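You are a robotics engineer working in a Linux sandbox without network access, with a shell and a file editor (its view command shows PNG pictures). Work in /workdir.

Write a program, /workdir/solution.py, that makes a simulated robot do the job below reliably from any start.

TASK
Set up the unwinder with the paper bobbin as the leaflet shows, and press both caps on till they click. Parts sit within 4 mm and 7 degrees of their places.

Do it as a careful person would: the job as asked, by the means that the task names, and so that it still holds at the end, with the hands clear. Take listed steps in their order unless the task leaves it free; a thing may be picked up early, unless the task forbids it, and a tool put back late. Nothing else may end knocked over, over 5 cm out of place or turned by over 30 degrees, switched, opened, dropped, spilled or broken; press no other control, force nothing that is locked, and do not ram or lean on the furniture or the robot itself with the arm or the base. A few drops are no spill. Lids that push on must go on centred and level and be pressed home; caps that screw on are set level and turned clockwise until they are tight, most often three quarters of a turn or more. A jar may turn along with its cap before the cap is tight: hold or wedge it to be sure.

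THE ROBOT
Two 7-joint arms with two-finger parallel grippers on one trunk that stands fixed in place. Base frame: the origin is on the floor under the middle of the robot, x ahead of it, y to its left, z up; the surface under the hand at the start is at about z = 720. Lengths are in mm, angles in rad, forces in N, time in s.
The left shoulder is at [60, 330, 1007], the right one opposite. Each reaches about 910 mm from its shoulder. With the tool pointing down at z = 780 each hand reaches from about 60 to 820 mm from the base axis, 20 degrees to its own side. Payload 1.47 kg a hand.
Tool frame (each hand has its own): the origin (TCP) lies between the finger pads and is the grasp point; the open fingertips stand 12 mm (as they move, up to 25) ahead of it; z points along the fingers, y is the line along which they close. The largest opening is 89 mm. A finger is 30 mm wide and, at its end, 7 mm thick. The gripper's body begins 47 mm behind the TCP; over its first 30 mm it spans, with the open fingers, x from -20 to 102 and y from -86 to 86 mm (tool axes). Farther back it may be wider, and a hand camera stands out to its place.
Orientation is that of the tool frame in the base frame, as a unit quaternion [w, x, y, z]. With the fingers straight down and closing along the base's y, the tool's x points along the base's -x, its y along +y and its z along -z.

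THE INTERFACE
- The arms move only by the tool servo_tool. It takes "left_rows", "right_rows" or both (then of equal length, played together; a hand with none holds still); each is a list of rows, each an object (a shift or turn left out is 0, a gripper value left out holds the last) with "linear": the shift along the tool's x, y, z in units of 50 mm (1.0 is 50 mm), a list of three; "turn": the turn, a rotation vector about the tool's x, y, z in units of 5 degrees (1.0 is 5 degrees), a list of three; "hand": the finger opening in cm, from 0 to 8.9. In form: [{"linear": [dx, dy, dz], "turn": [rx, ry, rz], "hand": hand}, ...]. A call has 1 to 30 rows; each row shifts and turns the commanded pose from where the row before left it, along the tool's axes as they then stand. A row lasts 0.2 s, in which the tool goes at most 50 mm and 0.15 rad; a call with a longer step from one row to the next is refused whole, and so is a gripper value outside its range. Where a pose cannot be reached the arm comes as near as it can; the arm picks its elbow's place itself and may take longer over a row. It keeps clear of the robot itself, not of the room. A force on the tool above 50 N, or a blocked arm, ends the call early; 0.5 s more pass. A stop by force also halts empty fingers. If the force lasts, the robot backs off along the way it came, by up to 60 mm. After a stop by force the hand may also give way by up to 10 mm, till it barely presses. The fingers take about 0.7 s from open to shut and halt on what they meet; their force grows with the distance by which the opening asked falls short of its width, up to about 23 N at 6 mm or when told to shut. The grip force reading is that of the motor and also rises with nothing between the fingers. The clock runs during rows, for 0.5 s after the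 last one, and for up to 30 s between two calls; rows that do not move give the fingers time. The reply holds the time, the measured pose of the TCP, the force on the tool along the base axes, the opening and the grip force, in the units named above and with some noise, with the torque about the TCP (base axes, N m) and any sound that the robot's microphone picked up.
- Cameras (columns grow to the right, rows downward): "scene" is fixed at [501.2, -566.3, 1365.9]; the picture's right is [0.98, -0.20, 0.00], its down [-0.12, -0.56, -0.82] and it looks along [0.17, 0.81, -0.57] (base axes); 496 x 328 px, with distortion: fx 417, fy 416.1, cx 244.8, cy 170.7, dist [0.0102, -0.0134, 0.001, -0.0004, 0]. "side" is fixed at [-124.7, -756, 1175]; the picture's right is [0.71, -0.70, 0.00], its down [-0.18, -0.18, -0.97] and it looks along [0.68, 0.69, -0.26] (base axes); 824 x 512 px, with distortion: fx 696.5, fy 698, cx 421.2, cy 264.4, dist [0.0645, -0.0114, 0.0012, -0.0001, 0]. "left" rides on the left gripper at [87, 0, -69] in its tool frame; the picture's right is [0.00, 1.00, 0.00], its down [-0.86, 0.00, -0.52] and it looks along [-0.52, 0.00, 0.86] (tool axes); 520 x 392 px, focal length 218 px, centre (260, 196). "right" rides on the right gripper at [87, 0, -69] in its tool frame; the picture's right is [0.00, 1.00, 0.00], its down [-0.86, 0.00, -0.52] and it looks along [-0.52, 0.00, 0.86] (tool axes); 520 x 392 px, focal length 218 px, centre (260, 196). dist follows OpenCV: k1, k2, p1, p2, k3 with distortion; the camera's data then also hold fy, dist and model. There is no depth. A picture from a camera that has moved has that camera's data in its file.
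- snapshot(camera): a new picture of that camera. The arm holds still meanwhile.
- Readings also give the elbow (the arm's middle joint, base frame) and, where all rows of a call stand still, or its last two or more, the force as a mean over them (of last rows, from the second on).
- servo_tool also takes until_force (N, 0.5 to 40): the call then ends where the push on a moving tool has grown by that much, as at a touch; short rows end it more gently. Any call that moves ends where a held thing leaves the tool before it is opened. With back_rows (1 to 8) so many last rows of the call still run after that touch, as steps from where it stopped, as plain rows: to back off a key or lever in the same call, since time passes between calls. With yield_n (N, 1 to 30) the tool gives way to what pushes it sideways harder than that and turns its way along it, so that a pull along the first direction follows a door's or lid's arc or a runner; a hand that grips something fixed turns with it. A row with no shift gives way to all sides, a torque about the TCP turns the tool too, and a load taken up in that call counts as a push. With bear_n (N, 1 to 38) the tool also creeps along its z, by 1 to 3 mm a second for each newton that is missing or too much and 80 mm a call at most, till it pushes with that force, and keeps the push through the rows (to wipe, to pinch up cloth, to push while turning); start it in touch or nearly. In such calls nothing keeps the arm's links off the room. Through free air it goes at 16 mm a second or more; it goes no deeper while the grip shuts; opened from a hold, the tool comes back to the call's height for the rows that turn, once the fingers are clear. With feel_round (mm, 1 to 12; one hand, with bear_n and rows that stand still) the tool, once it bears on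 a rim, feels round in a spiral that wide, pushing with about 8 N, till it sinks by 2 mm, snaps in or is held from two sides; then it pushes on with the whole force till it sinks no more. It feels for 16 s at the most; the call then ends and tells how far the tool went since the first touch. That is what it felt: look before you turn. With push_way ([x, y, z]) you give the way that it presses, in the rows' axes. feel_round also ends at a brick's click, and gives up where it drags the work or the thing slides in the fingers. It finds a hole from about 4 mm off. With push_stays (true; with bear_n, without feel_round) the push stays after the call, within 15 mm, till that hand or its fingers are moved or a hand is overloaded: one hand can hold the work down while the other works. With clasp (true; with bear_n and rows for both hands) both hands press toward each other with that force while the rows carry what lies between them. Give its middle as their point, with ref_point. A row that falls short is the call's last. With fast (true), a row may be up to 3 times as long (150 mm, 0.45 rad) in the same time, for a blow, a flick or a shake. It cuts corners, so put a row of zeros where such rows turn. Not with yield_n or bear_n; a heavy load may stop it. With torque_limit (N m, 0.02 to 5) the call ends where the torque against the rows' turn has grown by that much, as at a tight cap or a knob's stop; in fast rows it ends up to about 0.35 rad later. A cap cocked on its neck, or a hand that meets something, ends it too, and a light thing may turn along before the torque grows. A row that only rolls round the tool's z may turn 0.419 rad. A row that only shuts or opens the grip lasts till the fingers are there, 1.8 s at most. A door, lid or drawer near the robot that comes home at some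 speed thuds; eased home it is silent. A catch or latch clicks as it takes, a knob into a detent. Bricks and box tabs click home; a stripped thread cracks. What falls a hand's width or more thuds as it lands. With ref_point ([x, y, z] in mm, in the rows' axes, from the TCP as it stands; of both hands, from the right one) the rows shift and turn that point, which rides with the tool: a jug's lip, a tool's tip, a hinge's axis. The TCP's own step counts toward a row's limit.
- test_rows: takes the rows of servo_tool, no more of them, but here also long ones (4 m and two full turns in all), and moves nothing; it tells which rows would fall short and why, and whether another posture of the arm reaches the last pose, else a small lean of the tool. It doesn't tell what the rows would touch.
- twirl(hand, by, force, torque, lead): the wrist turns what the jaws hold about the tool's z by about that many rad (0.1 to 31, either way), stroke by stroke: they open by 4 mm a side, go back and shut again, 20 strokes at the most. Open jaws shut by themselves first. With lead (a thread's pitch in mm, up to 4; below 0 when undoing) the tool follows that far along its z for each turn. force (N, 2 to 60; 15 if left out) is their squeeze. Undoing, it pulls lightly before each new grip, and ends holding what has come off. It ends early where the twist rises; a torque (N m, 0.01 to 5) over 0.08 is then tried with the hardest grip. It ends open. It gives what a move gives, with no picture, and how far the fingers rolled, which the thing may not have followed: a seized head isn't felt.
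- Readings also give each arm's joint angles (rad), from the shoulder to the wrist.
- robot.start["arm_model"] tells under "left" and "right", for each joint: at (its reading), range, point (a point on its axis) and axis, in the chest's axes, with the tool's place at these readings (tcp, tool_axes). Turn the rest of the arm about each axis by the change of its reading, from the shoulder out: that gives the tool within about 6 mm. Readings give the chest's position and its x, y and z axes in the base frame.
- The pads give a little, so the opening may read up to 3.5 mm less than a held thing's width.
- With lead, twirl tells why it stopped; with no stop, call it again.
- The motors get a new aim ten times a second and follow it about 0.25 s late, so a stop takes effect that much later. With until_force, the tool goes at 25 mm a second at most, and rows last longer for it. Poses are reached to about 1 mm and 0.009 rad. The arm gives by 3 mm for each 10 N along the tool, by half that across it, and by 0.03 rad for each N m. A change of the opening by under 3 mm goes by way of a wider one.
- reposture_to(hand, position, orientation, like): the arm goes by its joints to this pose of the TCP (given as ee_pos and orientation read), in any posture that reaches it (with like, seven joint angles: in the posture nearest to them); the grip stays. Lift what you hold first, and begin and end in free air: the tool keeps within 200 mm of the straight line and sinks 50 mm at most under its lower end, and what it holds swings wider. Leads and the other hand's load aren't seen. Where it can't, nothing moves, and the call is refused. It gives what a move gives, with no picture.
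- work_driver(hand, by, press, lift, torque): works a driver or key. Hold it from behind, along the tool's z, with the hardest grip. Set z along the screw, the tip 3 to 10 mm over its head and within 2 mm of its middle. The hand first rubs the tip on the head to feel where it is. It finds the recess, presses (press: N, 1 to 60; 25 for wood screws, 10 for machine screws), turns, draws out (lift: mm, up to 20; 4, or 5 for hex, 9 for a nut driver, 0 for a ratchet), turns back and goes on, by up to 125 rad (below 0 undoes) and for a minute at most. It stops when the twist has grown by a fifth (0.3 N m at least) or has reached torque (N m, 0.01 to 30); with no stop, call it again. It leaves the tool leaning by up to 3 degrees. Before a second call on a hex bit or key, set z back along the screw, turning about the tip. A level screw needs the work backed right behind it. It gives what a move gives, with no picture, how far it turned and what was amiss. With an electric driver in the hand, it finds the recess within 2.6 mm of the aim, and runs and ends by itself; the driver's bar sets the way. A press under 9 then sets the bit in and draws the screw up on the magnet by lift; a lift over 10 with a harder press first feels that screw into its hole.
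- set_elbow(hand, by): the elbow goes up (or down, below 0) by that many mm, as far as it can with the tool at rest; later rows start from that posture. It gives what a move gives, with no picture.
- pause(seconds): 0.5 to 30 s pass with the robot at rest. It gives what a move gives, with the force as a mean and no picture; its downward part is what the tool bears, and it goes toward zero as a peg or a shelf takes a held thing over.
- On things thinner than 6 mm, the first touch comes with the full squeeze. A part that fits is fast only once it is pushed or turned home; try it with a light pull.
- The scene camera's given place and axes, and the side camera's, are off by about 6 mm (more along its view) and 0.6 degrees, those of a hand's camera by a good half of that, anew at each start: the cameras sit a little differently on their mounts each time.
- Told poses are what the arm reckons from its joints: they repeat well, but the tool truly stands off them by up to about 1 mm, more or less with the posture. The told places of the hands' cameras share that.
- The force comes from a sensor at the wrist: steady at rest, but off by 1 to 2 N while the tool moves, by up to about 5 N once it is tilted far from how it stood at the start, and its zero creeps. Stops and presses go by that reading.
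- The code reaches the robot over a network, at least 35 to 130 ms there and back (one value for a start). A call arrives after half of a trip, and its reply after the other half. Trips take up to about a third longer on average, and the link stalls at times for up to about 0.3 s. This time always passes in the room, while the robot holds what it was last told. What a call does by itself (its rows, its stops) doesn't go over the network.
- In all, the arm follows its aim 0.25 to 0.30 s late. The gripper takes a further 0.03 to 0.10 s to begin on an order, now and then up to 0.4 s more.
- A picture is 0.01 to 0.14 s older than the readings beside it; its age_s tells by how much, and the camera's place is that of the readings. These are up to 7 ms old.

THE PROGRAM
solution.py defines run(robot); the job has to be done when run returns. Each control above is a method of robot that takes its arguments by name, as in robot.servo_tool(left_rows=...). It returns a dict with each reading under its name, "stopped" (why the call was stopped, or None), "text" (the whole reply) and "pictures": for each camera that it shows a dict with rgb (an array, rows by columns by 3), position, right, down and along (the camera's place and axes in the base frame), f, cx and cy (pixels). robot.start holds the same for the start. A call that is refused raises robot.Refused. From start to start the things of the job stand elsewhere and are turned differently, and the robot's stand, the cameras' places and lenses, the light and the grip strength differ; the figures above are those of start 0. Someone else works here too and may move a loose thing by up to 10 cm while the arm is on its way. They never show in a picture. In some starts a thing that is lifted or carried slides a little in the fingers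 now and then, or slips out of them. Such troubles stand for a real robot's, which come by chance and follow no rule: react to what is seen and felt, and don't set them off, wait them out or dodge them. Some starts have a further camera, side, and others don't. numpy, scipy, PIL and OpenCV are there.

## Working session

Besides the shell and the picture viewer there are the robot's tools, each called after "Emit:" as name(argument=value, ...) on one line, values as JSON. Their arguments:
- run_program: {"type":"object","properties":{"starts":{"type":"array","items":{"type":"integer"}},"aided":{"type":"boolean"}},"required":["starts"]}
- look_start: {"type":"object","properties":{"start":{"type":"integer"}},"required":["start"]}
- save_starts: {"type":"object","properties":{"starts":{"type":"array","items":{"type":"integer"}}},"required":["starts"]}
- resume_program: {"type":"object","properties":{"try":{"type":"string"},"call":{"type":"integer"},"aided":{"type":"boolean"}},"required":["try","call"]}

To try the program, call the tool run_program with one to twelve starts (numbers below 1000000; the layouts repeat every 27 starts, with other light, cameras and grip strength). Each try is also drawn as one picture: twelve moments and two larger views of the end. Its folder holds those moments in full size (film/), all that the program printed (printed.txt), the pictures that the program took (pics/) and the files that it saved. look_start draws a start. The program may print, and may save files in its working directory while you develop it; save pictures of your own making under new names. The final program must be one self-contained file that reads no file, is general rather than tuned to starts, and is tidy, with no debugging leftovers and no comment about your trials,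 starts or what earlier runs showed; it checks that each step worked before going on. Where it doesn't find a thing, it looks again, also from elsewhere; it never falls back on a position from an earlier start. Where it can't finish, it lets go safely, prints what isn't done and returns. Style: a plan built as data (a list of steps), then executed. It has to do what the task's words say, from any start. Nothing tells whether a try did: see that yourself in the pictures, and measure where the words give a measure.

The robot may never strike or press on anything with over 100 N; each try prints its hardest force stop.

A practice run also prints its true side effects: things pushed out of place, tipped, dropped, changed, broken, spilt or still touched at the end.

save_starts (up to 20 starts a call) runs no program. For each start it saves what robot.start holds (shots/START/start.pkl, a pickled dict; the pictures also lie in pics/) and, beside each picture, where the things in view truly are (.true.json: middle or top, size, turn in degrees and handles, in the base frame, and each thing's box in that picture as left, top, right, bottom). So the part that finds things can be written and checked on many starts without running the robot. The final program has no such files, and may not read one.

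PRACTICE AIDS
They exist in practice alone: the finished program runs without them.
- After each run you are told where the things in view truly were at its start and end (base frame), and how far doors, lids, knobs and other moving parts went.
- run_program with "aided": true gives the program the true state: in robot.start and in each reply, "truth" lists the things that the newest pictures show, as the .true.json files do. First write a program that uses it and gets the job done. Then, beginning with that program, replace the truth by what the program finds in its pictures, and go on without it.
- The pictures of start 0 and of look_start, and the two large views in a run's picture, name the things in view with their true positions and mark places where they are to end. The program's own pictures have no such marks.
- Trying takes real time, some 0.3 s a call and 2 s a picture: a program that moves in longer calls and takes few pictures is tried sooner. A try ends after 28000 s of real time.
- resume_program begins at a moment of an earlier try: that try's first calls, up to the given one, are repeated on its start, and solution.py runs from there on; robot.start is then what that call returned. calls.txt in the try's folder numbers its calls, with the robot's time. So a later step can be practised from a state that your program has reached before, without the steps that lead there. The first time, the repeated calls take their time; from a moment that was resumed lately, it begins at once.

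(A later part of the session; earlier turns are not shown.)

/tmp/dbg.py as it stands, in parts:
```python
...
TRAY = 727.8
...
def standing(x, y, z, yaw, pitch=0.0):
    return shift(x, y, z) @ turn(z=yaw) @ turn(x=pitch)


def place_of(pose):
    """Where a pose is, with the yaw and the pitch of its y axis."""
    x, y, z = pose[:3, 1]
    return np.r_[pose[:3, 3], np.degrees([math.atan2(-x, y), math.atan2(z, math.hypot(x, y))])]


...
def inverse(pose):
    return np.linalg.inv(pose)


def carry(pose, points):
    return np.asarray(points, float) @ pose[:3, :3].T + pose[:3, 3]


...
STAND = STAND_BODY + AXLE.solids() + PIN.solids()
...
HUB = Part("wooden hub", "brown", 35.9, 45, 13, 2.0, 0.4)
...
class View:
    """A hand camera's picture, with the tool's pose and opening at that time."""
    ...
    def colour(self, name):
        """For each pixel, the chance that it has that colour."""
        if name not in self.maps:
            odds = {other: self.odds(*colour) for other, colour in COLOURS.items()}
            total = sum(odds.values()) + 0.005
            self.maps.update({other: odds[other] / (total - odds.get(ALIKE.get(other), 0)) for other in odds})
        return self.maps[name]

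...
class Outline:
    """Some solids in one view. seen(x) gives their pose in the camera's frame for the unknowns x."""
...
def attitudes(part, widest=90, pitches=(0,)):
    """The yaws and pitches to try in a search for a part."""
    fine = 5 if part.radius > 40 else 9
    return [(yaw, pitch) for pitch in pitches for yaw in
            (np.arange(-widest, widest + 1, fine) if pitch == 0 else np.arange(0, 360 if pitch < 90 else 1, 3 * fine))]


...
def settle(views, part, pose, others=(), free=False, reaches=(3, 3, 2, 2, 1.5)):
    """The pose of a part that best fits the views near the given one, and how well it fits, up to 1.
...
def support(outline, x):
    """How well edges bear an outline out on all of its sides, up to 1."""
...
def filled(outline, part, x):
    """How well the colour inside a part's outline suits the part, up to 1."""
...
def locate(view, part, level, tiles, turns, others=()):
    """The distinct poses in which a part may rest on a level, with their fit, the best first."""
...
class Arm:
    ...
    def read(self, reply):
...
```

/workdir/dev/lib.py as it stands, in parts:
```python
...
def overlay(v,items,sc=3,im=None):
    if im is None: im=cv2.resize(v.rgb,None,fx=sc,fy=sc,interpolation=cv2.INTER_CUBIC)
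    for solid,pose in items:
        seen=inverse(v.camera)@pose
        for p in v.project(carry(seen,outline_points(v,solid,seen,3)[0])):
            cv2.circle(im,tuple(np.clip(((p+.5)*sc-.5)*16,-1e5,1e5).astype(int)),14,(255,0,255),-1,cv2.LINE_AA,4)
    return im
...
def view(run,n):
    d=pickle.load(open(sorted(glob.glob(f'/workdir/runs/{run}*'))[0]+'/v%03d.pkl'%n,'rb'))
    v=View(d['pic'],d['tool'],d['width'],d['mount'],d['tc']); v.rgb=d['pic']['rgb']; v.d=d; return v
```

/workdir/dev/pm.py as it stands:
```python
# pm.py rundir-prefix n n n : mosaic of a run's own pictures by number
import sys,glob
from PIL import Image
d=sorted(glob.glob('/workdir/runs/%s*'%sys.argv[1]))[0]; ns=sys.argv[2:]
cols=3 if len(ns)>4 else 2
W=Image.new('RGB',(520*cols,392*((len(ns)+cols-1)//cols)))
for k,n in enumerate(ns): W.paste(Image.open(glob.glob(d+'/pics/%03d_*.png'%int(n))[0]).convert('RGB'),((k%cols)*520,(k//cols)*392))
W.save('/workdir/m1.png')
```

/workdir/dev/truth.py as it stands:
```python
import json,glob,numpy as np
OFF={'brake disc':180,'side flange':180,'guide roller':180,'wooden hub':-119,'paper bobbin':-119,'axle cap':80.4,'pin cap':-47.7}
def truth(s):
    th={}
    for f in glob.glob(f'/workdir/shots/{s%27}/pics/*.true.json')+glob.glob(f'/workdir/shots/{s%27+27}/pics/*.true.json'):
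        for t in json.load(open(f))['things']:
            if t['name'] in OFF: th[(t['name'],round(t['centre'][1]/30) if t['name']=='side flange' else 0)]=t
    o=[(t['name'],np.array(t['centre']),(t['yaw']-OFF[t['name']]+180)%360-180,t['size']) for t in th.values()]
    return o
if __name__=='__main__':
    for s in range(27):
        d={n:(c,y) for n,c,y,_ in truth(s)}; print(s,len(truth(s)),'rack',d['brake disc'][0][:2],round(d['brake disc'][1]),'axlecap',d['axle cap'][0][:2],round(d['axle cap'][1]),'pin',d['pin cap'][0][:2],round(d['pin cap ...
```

```bash
cd /workdir && W=260 dev/lg 040 | grep -v "enter\|slide\|route\|in hand" | head -70; ls runs/039_start278/pics/*.png | xargs -n1 basename | tr '\n' ' '; grep -n snapshot runs/039_start278/calls.txt | cut -d: -f2 | awk '{printf "%s@%s ", $1,$2}'
```

```text
  20.5 stand left [705.1 106.6 719.5   0. ] [0.6 0.6 0.3] 0.92
  37.1 stand right [704.6 106.6 720.9   0.1] [-0.3 -4.5 -1.7] 0.94
  44.2   cand wooden hub (([691.2, -95. , 745.8, -34.7]), 0.32) (([ 672.8, -200.5,  745.7,   55.9]), 0.2)
  44.2   cand paper bobbin (([ 791.3, -178.9,  777.9,  -34.8]), 0.86) (([ 653.4, -172.3,  777.9,  -34.7]), 0.11)
  44.2   cand axle cap (([ 686.3, -198.7,  742.8,  -35.2]), 0.79) (([ 899. , -182. ,  742.8,  -49.6]), 0.09)
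  44.2   cand pin cap (([ 633.3, -160.7,  738.3,  -36. ]), 0.85) (([ 914.3, -156.4,  738.3,  -13.1]), 0.1)
  52.6   cand brake disc (([645.1, 270.7, 751.7,   6.5]), 0.72) (([907.2, 155.1, 751.7,   1.8]), 0.13)
  52.6   cand side flange (([742.3, 246.1, 787.7,   5.7]), 0.57) (([735.2, 315.2, 787.7,   5.9]), 0.57)
  52.6   cand guide roller (([590.3, 265.1, 739.9,   6.1]), 0.68) (([901. , 122.5, 739.9,  -0. ]), 0.26)
  62.2 hover brake disc left [  1.7 -14.9   6.5] 25 [645.2 270.6 751.7   5.8  -0. ] [ 0.1 -0.2 -0. ] [ 0.  -0.  -0.8] 0.59 true [-0.1  0.5  0.3] [0 0 0] [ 0.   0.  33.8] 25
  70.6 gripped 9.2 9 [ 0.2 -0.4  0.1]
  77.5    . l [648.2 214.3 925.3] F [-0.1 -0.6 -0.5] w 0.0 stopped in row 8 (left hand): the held thing left the tool; the commanded pose is now the measured one 
  78.8 TROUBLE it slipped out of the fingers
  83.1 seated brake disc [  0.3 -78.8   0. ] [ 0.  0. -1.] 0.01
  87.0 seated brake disc [-0.   1.3 -0. ] [16.9  0.  -0.9] 0.09
  92.8 seated brake disc [ 0.  -1.1  0. ] [-0.5 -0.  -0.1] 0.02
  98.4   cand brake disc (([645.5, 273. , 747.9,   4.9,   0. ]), 0.7) (([608.6, 112.6, 747.9,  81. ,   0. ]), 0.0) (([726.1, 130.1, 742.8, -90. ,  50. ]), 0.0)
 113.7 refused
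 127.2 examine brake disc 4 [ 644.8  270.7  751.5 -173.4   -0. ] 0.67 true [-0.1  0.7  0.5] 90 
 141.4 hover brake disc left [ 0.6 -5.   6.6] 25 [ 645.   270.6  751.7 -174.2   -0. ] [ 0.2 -0.1  0.2] [ 0.  -0.  -0.8] 0.59 true [0.1 0.6 0.3] [0 0 0] [ 0.   0.  33.8] 25
 149.5 gripped 8.8 9 [ 0.3 -0.2  0. ]
 186.9 seated brake disc [-0.1 -0.4 -0. ] [0.8 0.  0.2] 0.68
 193.9 hover side flange left [  2.5 -24.9   5.7] 25 [743.  245.7 787.6   5.7  -0. ] [ 0.7 -0.5 -0.1] [-0.  -0.   0.1] 0.49 true [-0.1 -0.7 -0.6] [0 0 0] [ 0.   0.  52.8] 25
 202.8 gripped 9.2 9 [ 0.1 -0.3 -0.3]
 234.4 seated side flange [-0.2 -1.1 -0.1] [-0.3 -0.  -0.4] 0.85
 247.9 hover wooden hub right [  -0.     0.  -124.7] 25 [687.4 -99.7 745.8 -34.4   0. ] [-3.8 -4.7  0. ] [0.  0.  0.3] 0.45 true [ 1.3 -0.8  0.2] [0 0 0] [ 0.  -1.5 11.3] 0
 256.4 gripped 35.2 35.9 [ 0.2 -0.1 -1.3]
 284.2 seated wooden hub [-0.8 -0.4 -0.2] [-0.1  0.  -0.4] 0.86
 292.9 hover paper bobbin right [-14.3 -20.5 -34.8] 25 [ 791.4 -178.   778.   -34.5   -0. ] [0.2 0.9 0.1] [-0.  -0.   0.2] 0.24 true [ 1.  -0.5 -0. ] [0 0 0] [ 0.   0.  46.4] 25
 302.2 gripped 44.0 44 [-0.5  0.1 -0.1]
 322.9 seated paper bobbin [ -0.8 -18.9  -1.3] [-0.1  0.  -0.1] 0.87
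 336.4 push [-0.5 -0.8  1.1]
 338.6 seated paper bobbin [-0.6 -0.5 -0.7] [-1.5  0.   0.1] 0.47
 351.5 hover side flange left [  2.5 -24.9   5.9] 25 [735.7 315.1 787.6   5.7   0. ] [ 0.4 -0.1 -0.1] [ 0.  -0.  -0.1] 0.62 true [ 0.3 -0.2 -0.6] [0 0 0] [ 0.   0.  52.8] 25
 360.0 gripped 8.8 9 [-0.3 -0.1  0.1]
 382.8 not arrived [-0.5 -2.   1.5] [0.2 0.  0.3]
 385.2 seated side flange [ -0.2 -13.6  -0.2] [-0.1 -0.   0.2] 0.68
 398.0 push [-0.6  0.6 -0.6]
 400.2 seated side flange [-0.5 -1.1  0.2] [-0.3 -0.  -0.1] 0.91
 413.7 hover axle cap right [   0.    -0.  -125.2] 25 [ 686.9 -197.4  742.8  -34.4    0. ] [ 0.6  1.3 -0. ] [0.  0.  0.7] 0.7 true [ 1.  -1.3 -0.8] [0 0 0] [  0.  -10.   14.7] 0
 413.7 hollow [0.047, 0.023]
 422.1 gripped 28.8 30.0 [ 0.   0.3 -0.4]
 436.0 snap 8 1.54 [-0.3 -1.  -0.8] False
 438.4    . r [698.3  13.4 839.1] F [ 0.8 -1.  -1.1] w 28.8 FELT e row's line, as far along as the tool got heard: snap
 438.4 snap 14 0.19 [ 0.8 -1.  -1.1] True
 443.4 seated axle cap [-0.2 -0.5 -0.4] [2.7 0.  1.1] 0.74
 456.5 hover guide roller left [ -0.   -0.  -83.9] 25 [590.6 264.7 739.8   5.9  -0. ] [ 0.4 -0.5 -0.1] [-0.   0.  -0.2] 0.78 true [0.4 0.3 0.2] [0 0 0] [ 0.   0.1 17.8] 0
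 464.8 gripped 23.2 24.2 [ 0.5 -0.1  0.2]
 497.2 seated guide roller [ 0.2 -1.  -0.1] [-1.1 -0.  -0.4] 0.88
 510.6 hover pin cap right [  -0.    0. -126.] 25 [ 633.9 -159.2  738.3  -33.1    0. ] [0.6 1.5 0. ] [0.  0.  2.9] 0.49 true [ 1.1 -1.5  0.7] [0 0 0] [  0.  -10.   19.5] 0
 510.6 hollow [0.033, 0.015]
 519.1 gripped 20.5 21.0 [ 0.1  0.  -0.2]
 535.0 snap 8 0.85 [-0.2 -0.7 -0.9] False
 537.1    . r [604.5  17.2 799.9] F [ 1.  -0.4 -1.1] w 20.0 FELT e row's line, as far along as the tool got heard: snap
 537.1 snap 14 -0.55 [ 1.  -0.4 -1.1] True
 542.0 seated pin cap [ 0.1 -0.6 -0.1] [ 1.1 -0.   0.1] 0.76
000_left.png 000_right.png 000_scene.png 000_side.png 006_left.png 010_left.png 012_left.png 014_left.png 017_left.png 025_right.png 027_right.png 029_right.png 032_right.png 037_right.png 043_left.png 050_right.png 055_right.png 060_right.png 065_right.png 070_right.png 074_right.png 080_left.png 086_right.png 094_left.png 101_right.png 106_right.png 111_right.png 118_left.png 123_left.png 127_left.png 132_left.png 135_left.png 140_left.png 142_left.png 150_left.png 155_left.png 169_left.png 174_left.png 176_left.png 184_left.png 188_left.png 199_left.png 205_right.png 207_right.png 212_right.png 216_right.png 221_right.png 225_right.png 230_right.png 233_right.png 237_right.png 242_right.png 246_right.png 251_right.png 253_right.png 260_right.png 262_right.png 273_right.png 278_right.png 280_right.png 287_right.png 289_right.png 297_right.png 305_right.png 311_left.png 313_left.png 320_left.png 325_left.png 332_left.png 340_left.png 5@10.3 8@15.0 10@17.2 12@19.8 14@22.2 20@33.1 22@35.3 24@38.1 26@40.5 30@46.3 35@55.8 40@66.0 44@72.3 48@80.9 52@87.7 56@95.9 59@100.4 64@108.3 69@118.1 75@129.1 81@141.6 85@147.0 89@153.6 95@167.6 99@173.1 103@179.2 107@186.8 110@193.0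 114@200.4 116@202.4 123@214.2 127@222.8 140@247.8 144@252.9 146@254.9 153@267.1 157@275.9 166@295.2 172@305.5 174@307.5 178@314.5 182@320.9 186@327.6 190@334.9 194@344.9 197@351.1 201@357.4 205@365.6 209@372.0 213@383.9 215@385.9 222@398.3 224@402.6 234@423.6 238@430.3 240@432.3 247@445.0 249@449.3 256@462.5 263@477.9 269@488.6 271@490.6 278@503.0 282@513.6 289@524.2 296@539.2 
```

```bash
cd /workdir && python3 dev/pm.py 039_start278 37 50 55 60 65 70 74 86 101 && cp m1.png m2.png && python3 dev/pm.py 039_start278 205 207 212 216 221 225 230 233 237 242 246 251
```

```text
(no output)
```

View /workdir/m2.png

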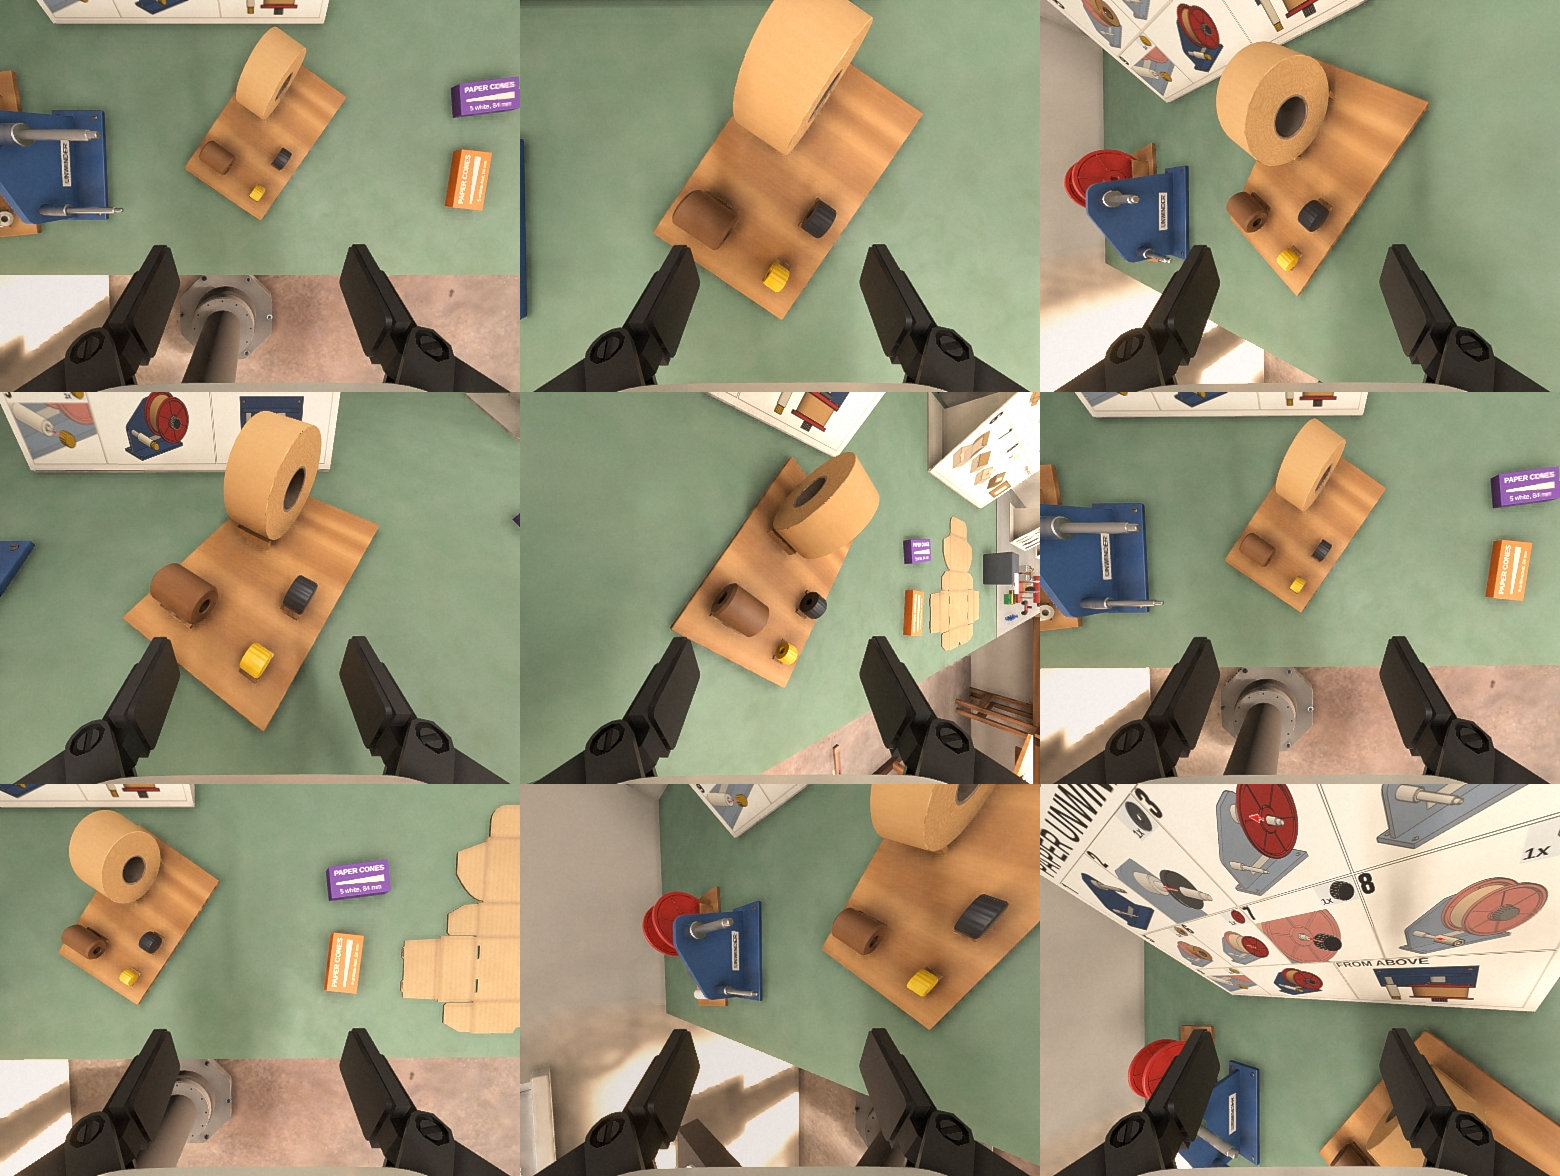

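View /workdir/m1.png

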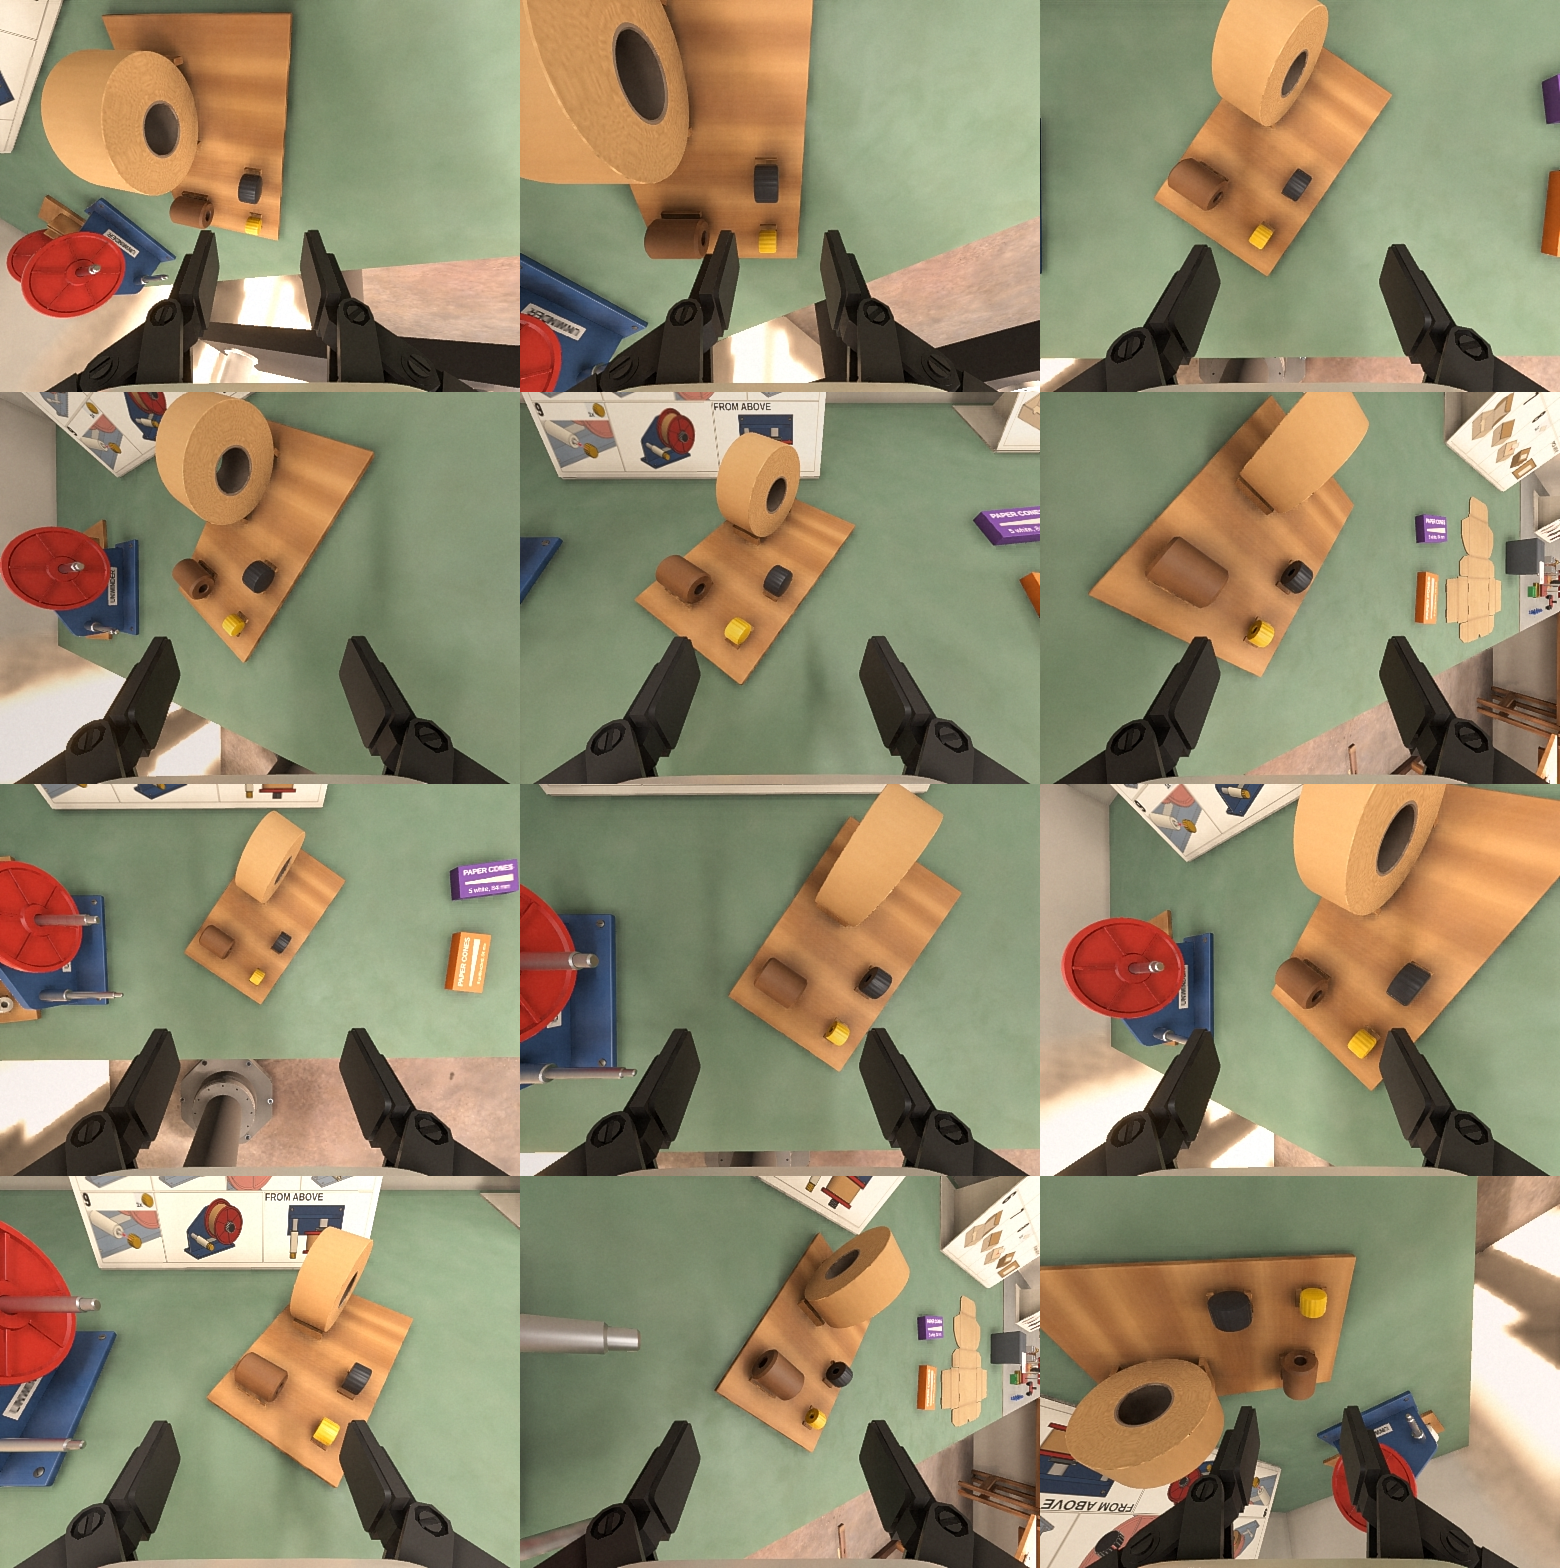

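```bash
cd /workdir && cat dev/lib.py | head -60; cat runs/039_start278/pics/037_right.json; ls runs/040_start278/*.pkl | head -20; grep -n "view" runs/040_start278/log.txt | head -14
```

```text
import glob,pickle,time,sys
sys.path.insert(0,'/workdir/dev')
exec(''.join(open(f).read() for f in sorted(glob.glob('/workdir/src/*.py'))))
def note(*a): pass
from truth import truth
from PIL import Image
np.set_printoptions(precision=2,suppress=True,linewidth=170)
def pose_of(st,h):
    T=shift(*st[h+'_ee_pos']); T[:3,:3]=Rotation.from_quat(st[h+'_orientation'],scalar_first=True).as_matrix(); return T
def oldview(f,mount=MOUNT):
    d=pickle.load(open(f,'rb')); h,p=list(d['pictures'].items())[0]
    v=View(p,pose_of(d['state'],h),d['state'][h+'_gripper_width'],mount); v.rgb=p['rgb']; return v
def overlay(v,items,sc=3,im=None):
    if im is None: im=cv2.resize(v.rgb,None,fx=sc,fy=sc,interpolation=cv2.INTER_CUBIC)
    for solid,pose in items:
        seen=inverse(v.camera)@pose
        for p in v.project(carry(seen,outline_points(v,solid,seen,3)[0])):
            cv2.circle(im,tuple(np.clip(((p+.5)*sc-.5)*16,-1e5,1e5).astype(int)),14,(255,0,255),-1,cv2.LINE_AA,4)
    return im
PARTS={p.name:p for p in (DISC,FLANGE,HUB,BOBBIN,AXLE_CAP,ROLLER,PIN_CAP)}

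def view(run,n):
    d=pickle.load(open(sorted(glob.glob(f'/workdir/runs/{run}*'))[0]+'/v%03d.pkl'%n,'rb'))
    v=View(d['pic'],d['tool'],d['width'],d['mount'],d['tc']); v.rgb=d['pic']['rgb']; v.d=d; return v
{"position": [644.5, -163.1, 1079.3], "right": [0.0027, -1.0, -0.0014], "down": [-0.9984, -0.0027, 0.0563], "along": [-0.0563, 0.0012, -0.9984], "f": 218.1, "cx": 260.0, "cy": 196.0, "age_s": 0.023}runs/040_start278/v001.pkl
runs/040_start278/v002.pkl
runs/040_start278/v003.pkl
runs/040_start278/v004.pkl
runs/040_start278/v005.pkl
runs/040_start278/v006.pkl
runs/040_start278/v007.pkl
runs/040_start278/v008.pkl
runs/040_start278/v009.pkl
runs/040_start278/v010.pkl
runs/040_start278/v011.pkl
runs/040_start278/v012.pkl
runs/040_start278/v013.pkl
runs/040_start278/v014.pkl
runs/040_start278/v015.pkl
runs/040_start278/v016.pkl
runs/040_start278/v017.pkl
runs/040_start278/v018.pkl
runs/040_start278/v019.pkl
runs/040_start278/v020.pkl
7:  10.2    view 1
10:  13.3    view 2
12:  15.5    view 3
14:  18.1    view 4
16:  20.5    view 5
23:  29.8    view 6
25:  32.0    view 7
27:  34.8    view 8
29:  37.1    view 9
34:  44.2    view 10
43:  52.6    view 11
49:  60.2    view 12
51:  62.2    view 13
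60:  74.2    view 14
```

```bash
cd /workdir && cat > dev/h1.py <<'EOF'
exec(open('/workdir/dev/lib.py').read())
v=view('040_start278',10); d=v.d
rgb=np.array(Image.open('/workdir/runs/039_start278/pics/037_right.png').convert('RGB'))
w=View({**d['pic'],'rgb':rgb},d['tool'],d['width'],d['mount'],d['tc']); w.rgb=rgb
print(v.table_colour,w.table_colour)
stand=standing(705.1,106.6,719.5,0)
tiles=[carry(stand,(x,-270+dy,0))[:2] for x in range(-175,245,40) for dy in range(-220,240,40)]
ims=[]
for u in (v,w):
    f=locate(u,HUB,TRAY,tiles,attitudes(HUB,45),[(s,stand) for s in STAND])
    print([(place_of(p)[:4],round(q,2)) for p,q in f[:4]])
    true=standing(688,-101,745.8,-34.5)
    p,q=settle([u],HUB,true); o=Outline(u,[HUB.solid],'brown',lambda x:inverse(u.camera)@p); print('from truth',place_of(p),q,support(o,0),filled(o,HUB,0))
    im=overlay(u,[(HUB.solid,p) for p,q in f[:2]],4)[100*4:230*4,170*4:360*4]
    m=cv2.resize((u.colour('brown')*255).astype(np.uint8),None,fx=4,fy=4,interpolation=cv2.INTER_NEAREST)[400:920,680:1440]
    ims.append(np.hstack([im,np.dstack([m]*3)]))
    for name,(x,y) in dict(hub=(214,155),wood=(250,160),wood2=(300,110),shadow=(270,168)).items():
        print(name,u.tint[y-2:y+3,x-2:x+3].mean((0,1))-u.table_colour)
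Image.fromarray(np.vstack(ims)).save('/workdir/m1.png')
EOF
python3 dev/h1.py
```

```text
[-0.1  -0.22  5.06] [-0.1  -0.22  5.06]
[(array([691.2 , -94.92, 745.75, -34.7 ]), 0.32), (array([ 672.88, -200.49,  745.75,   55.62]), 0.22), (array([ 638.25, -176.49,  745.75,   54.77]), 0.13), (array([ 791.89, -221.24,  745.75,   45.2 ]), 0.09)]
from truth [ 687.28 -100.73  745.8   -34.75    0.  ] 0.6238745969119138 0.6238745969119138 1.0
hub [ 0.48 -0.17 -0.41]
wood [ 0.44 -0.23 -0.12]
wood2 [ 0.42 -0.23  0.06]
shadow [ 0.43 -0.22 -0.11]
[(array([689.65, -96.37, 745.75, -35.14]), 0.32), (array([ 672.15, -199.53,  745.75,   55.18]), 0.2), (array([ 638.11, -175.86,  745.75,   54.73]), 0.13), (array([ 791.24, -220.49,  745.75,   46.65]), 0.09)]
from truth [ 687.09 -100.23  745.8   -34.65    0.  ] 0.6482276887654602 0.6482276887654602 1.0
hub [ 0.48 -0.17 -0.41]
wood [ 0.44 -0.23 -0.12]
wood2 [ 0.42 -0.23  0.05]
shadow [ 0.43 -0.22 -0.12]
```

View /workdir/m1.png

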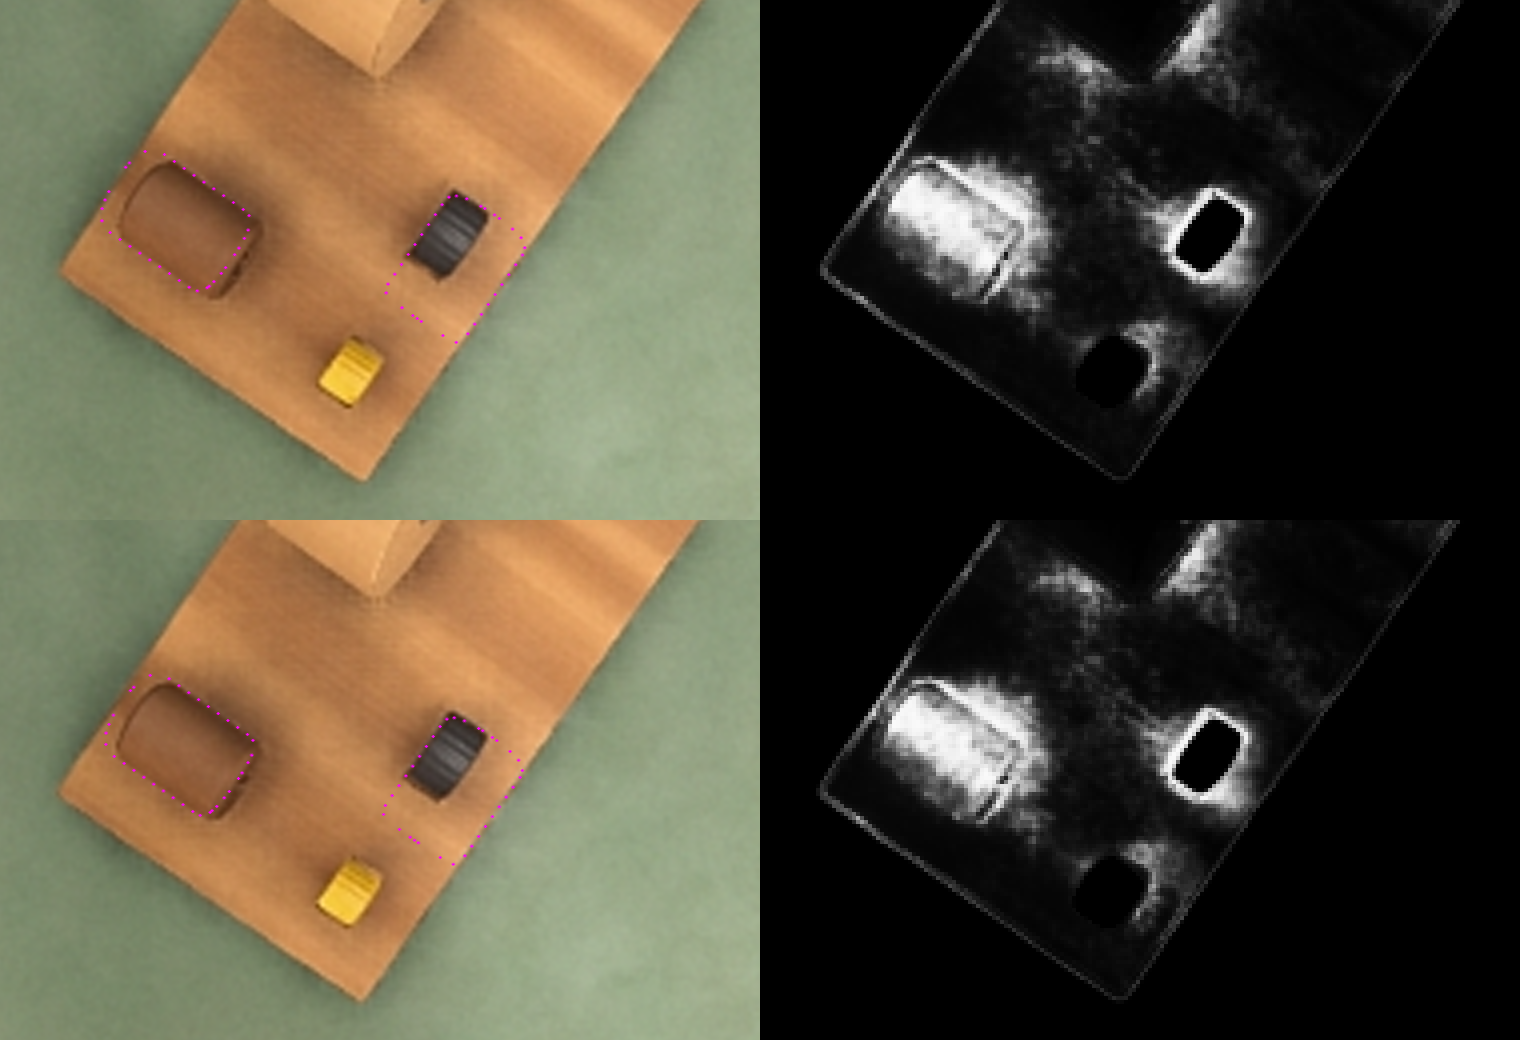

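View /workdir/runs/039_start279/film.png

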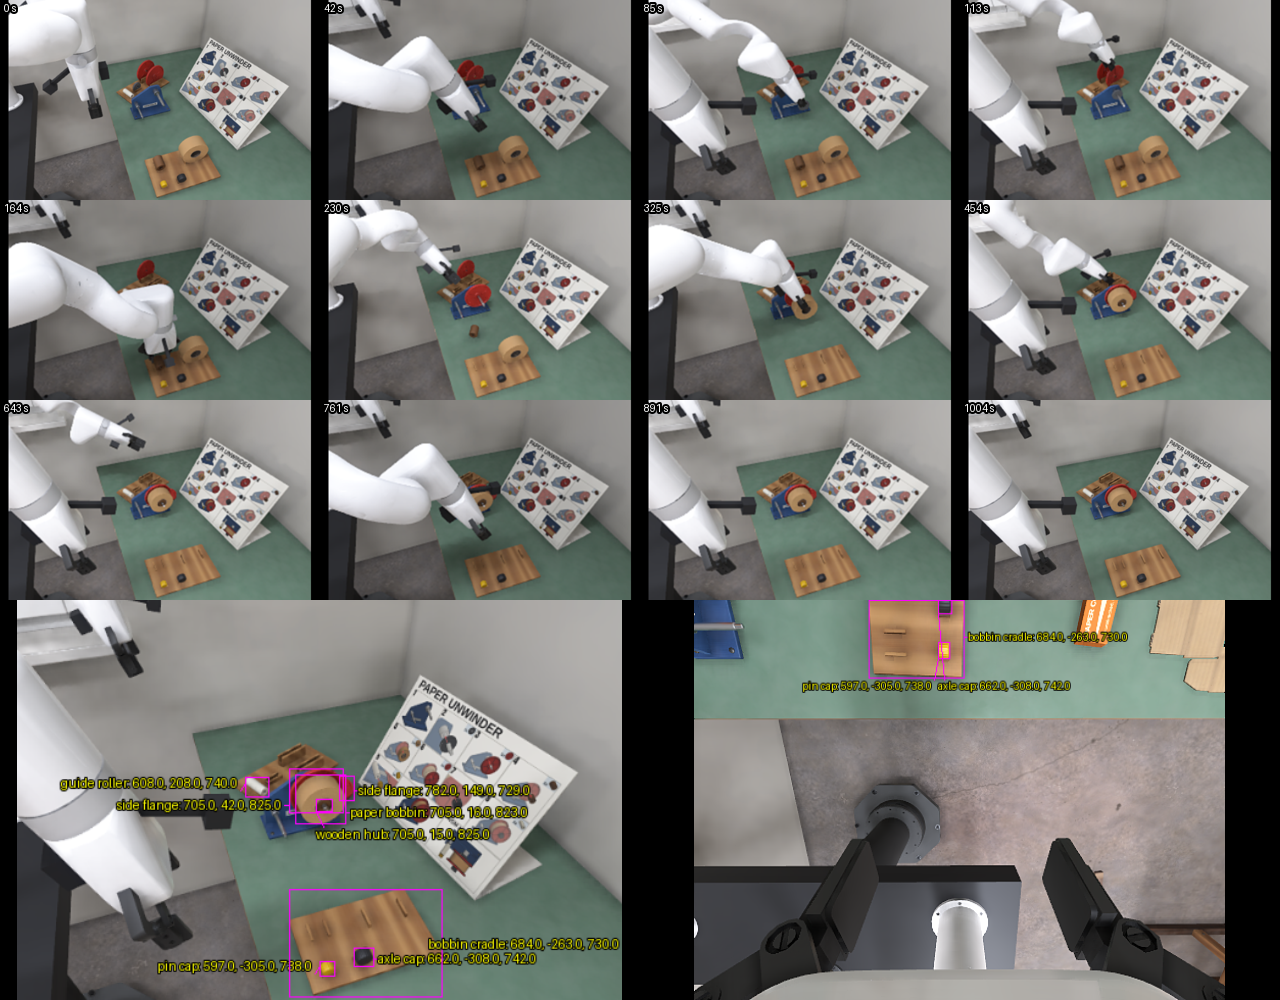

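```bash
cd /workdir && ls runs/039_start279/pics/*.png | xargs -n1 basename | tail -50 | tr '\n' ' '; cat runs/039_start279/printed.txt
```

```text
388_left.png 392_left.png 395_left.png 399_left.png 403_left.png 408_left.png 411_left.png 414_left.png 416_left.png 424_left.png 434_left.png 438_left.png 442_left.png 446_left.png 450_left.png 454_left.png 458_left.png 462_left.png 466_left.png 469_left.png 475_right.png 480_left.png 483_left.png 486_left.png 488_left.png 496_left.png 506_left.png 510_left.png 514_left.png 518_left.png 522_left.png 526_left.png 530_left.png 534_left.png 538_left.png 541_left.png 546_right.png 552_left.png 555_left.png 558_left.png 560_left.png 569_left.png 579_left.png 583_left.png 587_left.png 591_left.png 595_left.png 598_left.png 602_left.png 606_left.png wooden hub: it slipped out of the fingers
side flange: it slipped out of the fingers
side flange: the fingers met something on their way to it
side flange: the fingers met something on their way to it
Stopped: the side flange lies where no hand can take it. Not put on: side flange, axle cap, guide roller, pin cap.
```

```bash
cd /workdir && python3 dev/pm.py 039_start279 399 403 408 414 416 434 450 486 488 506 560 602; grep -n "" runs/039_start279/calls.txt | sed -n '325,400p' | cut -d: -f2 | awk '{printf "%s@%s:%s ", $1,$2,substr($4,1,4)}'
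```

```text
325@581.1:serv 326@582.5:serv 327@584.6:serv 328@587.4:serv 329@589.6:repo 330@591.0:serv 331@591.0:snap 332@592.4:serv 333@594.5:repo 334@596.1:serv 335@596.2:snap 336@597.8:serv 337@598.9:repo 338@600.7:serv 339@600.8:snap 340@602.6:serv 341@604.7:repo 342@606.1:serv 343@606.1:snap 344@608.1:serv 345@610.4:repo 346@611.5:serv 347@611.6:snap 348@619.7:repo 349@621.9:serv 350@621.9:snap 351@623.3:serv 352@625.4:repo 353@627.0:serv 354@627.1:snap 355@628.7:serv 356@631.5:repo 357@633.4:serv 358@633.5:snap 359@643.0:serv 360@645.1:repo 361@646.3:serv 362@646.4:snap 363@649.8:repo 364@651.0:serv 365@651.1:snap 366@655.6:repo 367@657.4:serv 368@657.5:snap 369@659.5:serv 370@659.5:snap 371@661.4:serv 372@665.4:serv 373@666.5:serv 374@667.5:serv 375@669.3:serv 376@671.1:serv 377@676.4:serv 378@676.4:snap 379@680.6:serv 380@683.6:serv 381@684.6:serv 382@685.9:serv 383@688.3:serv 384@691.0:serv 385@693.3:repo 386@694.6:serv 387@694.7:snap 388@696.1:serv 389@698.2:repo 390@699.8:serv 391@699.9:snap 392@701.5:serv 393@702.8:repo 394@704.5:serv 395@704.6:snap 396@706.4:serv 397@708.6:repo 398@709.9:serv 399@710.0:snap 400@711.8:serv 
```

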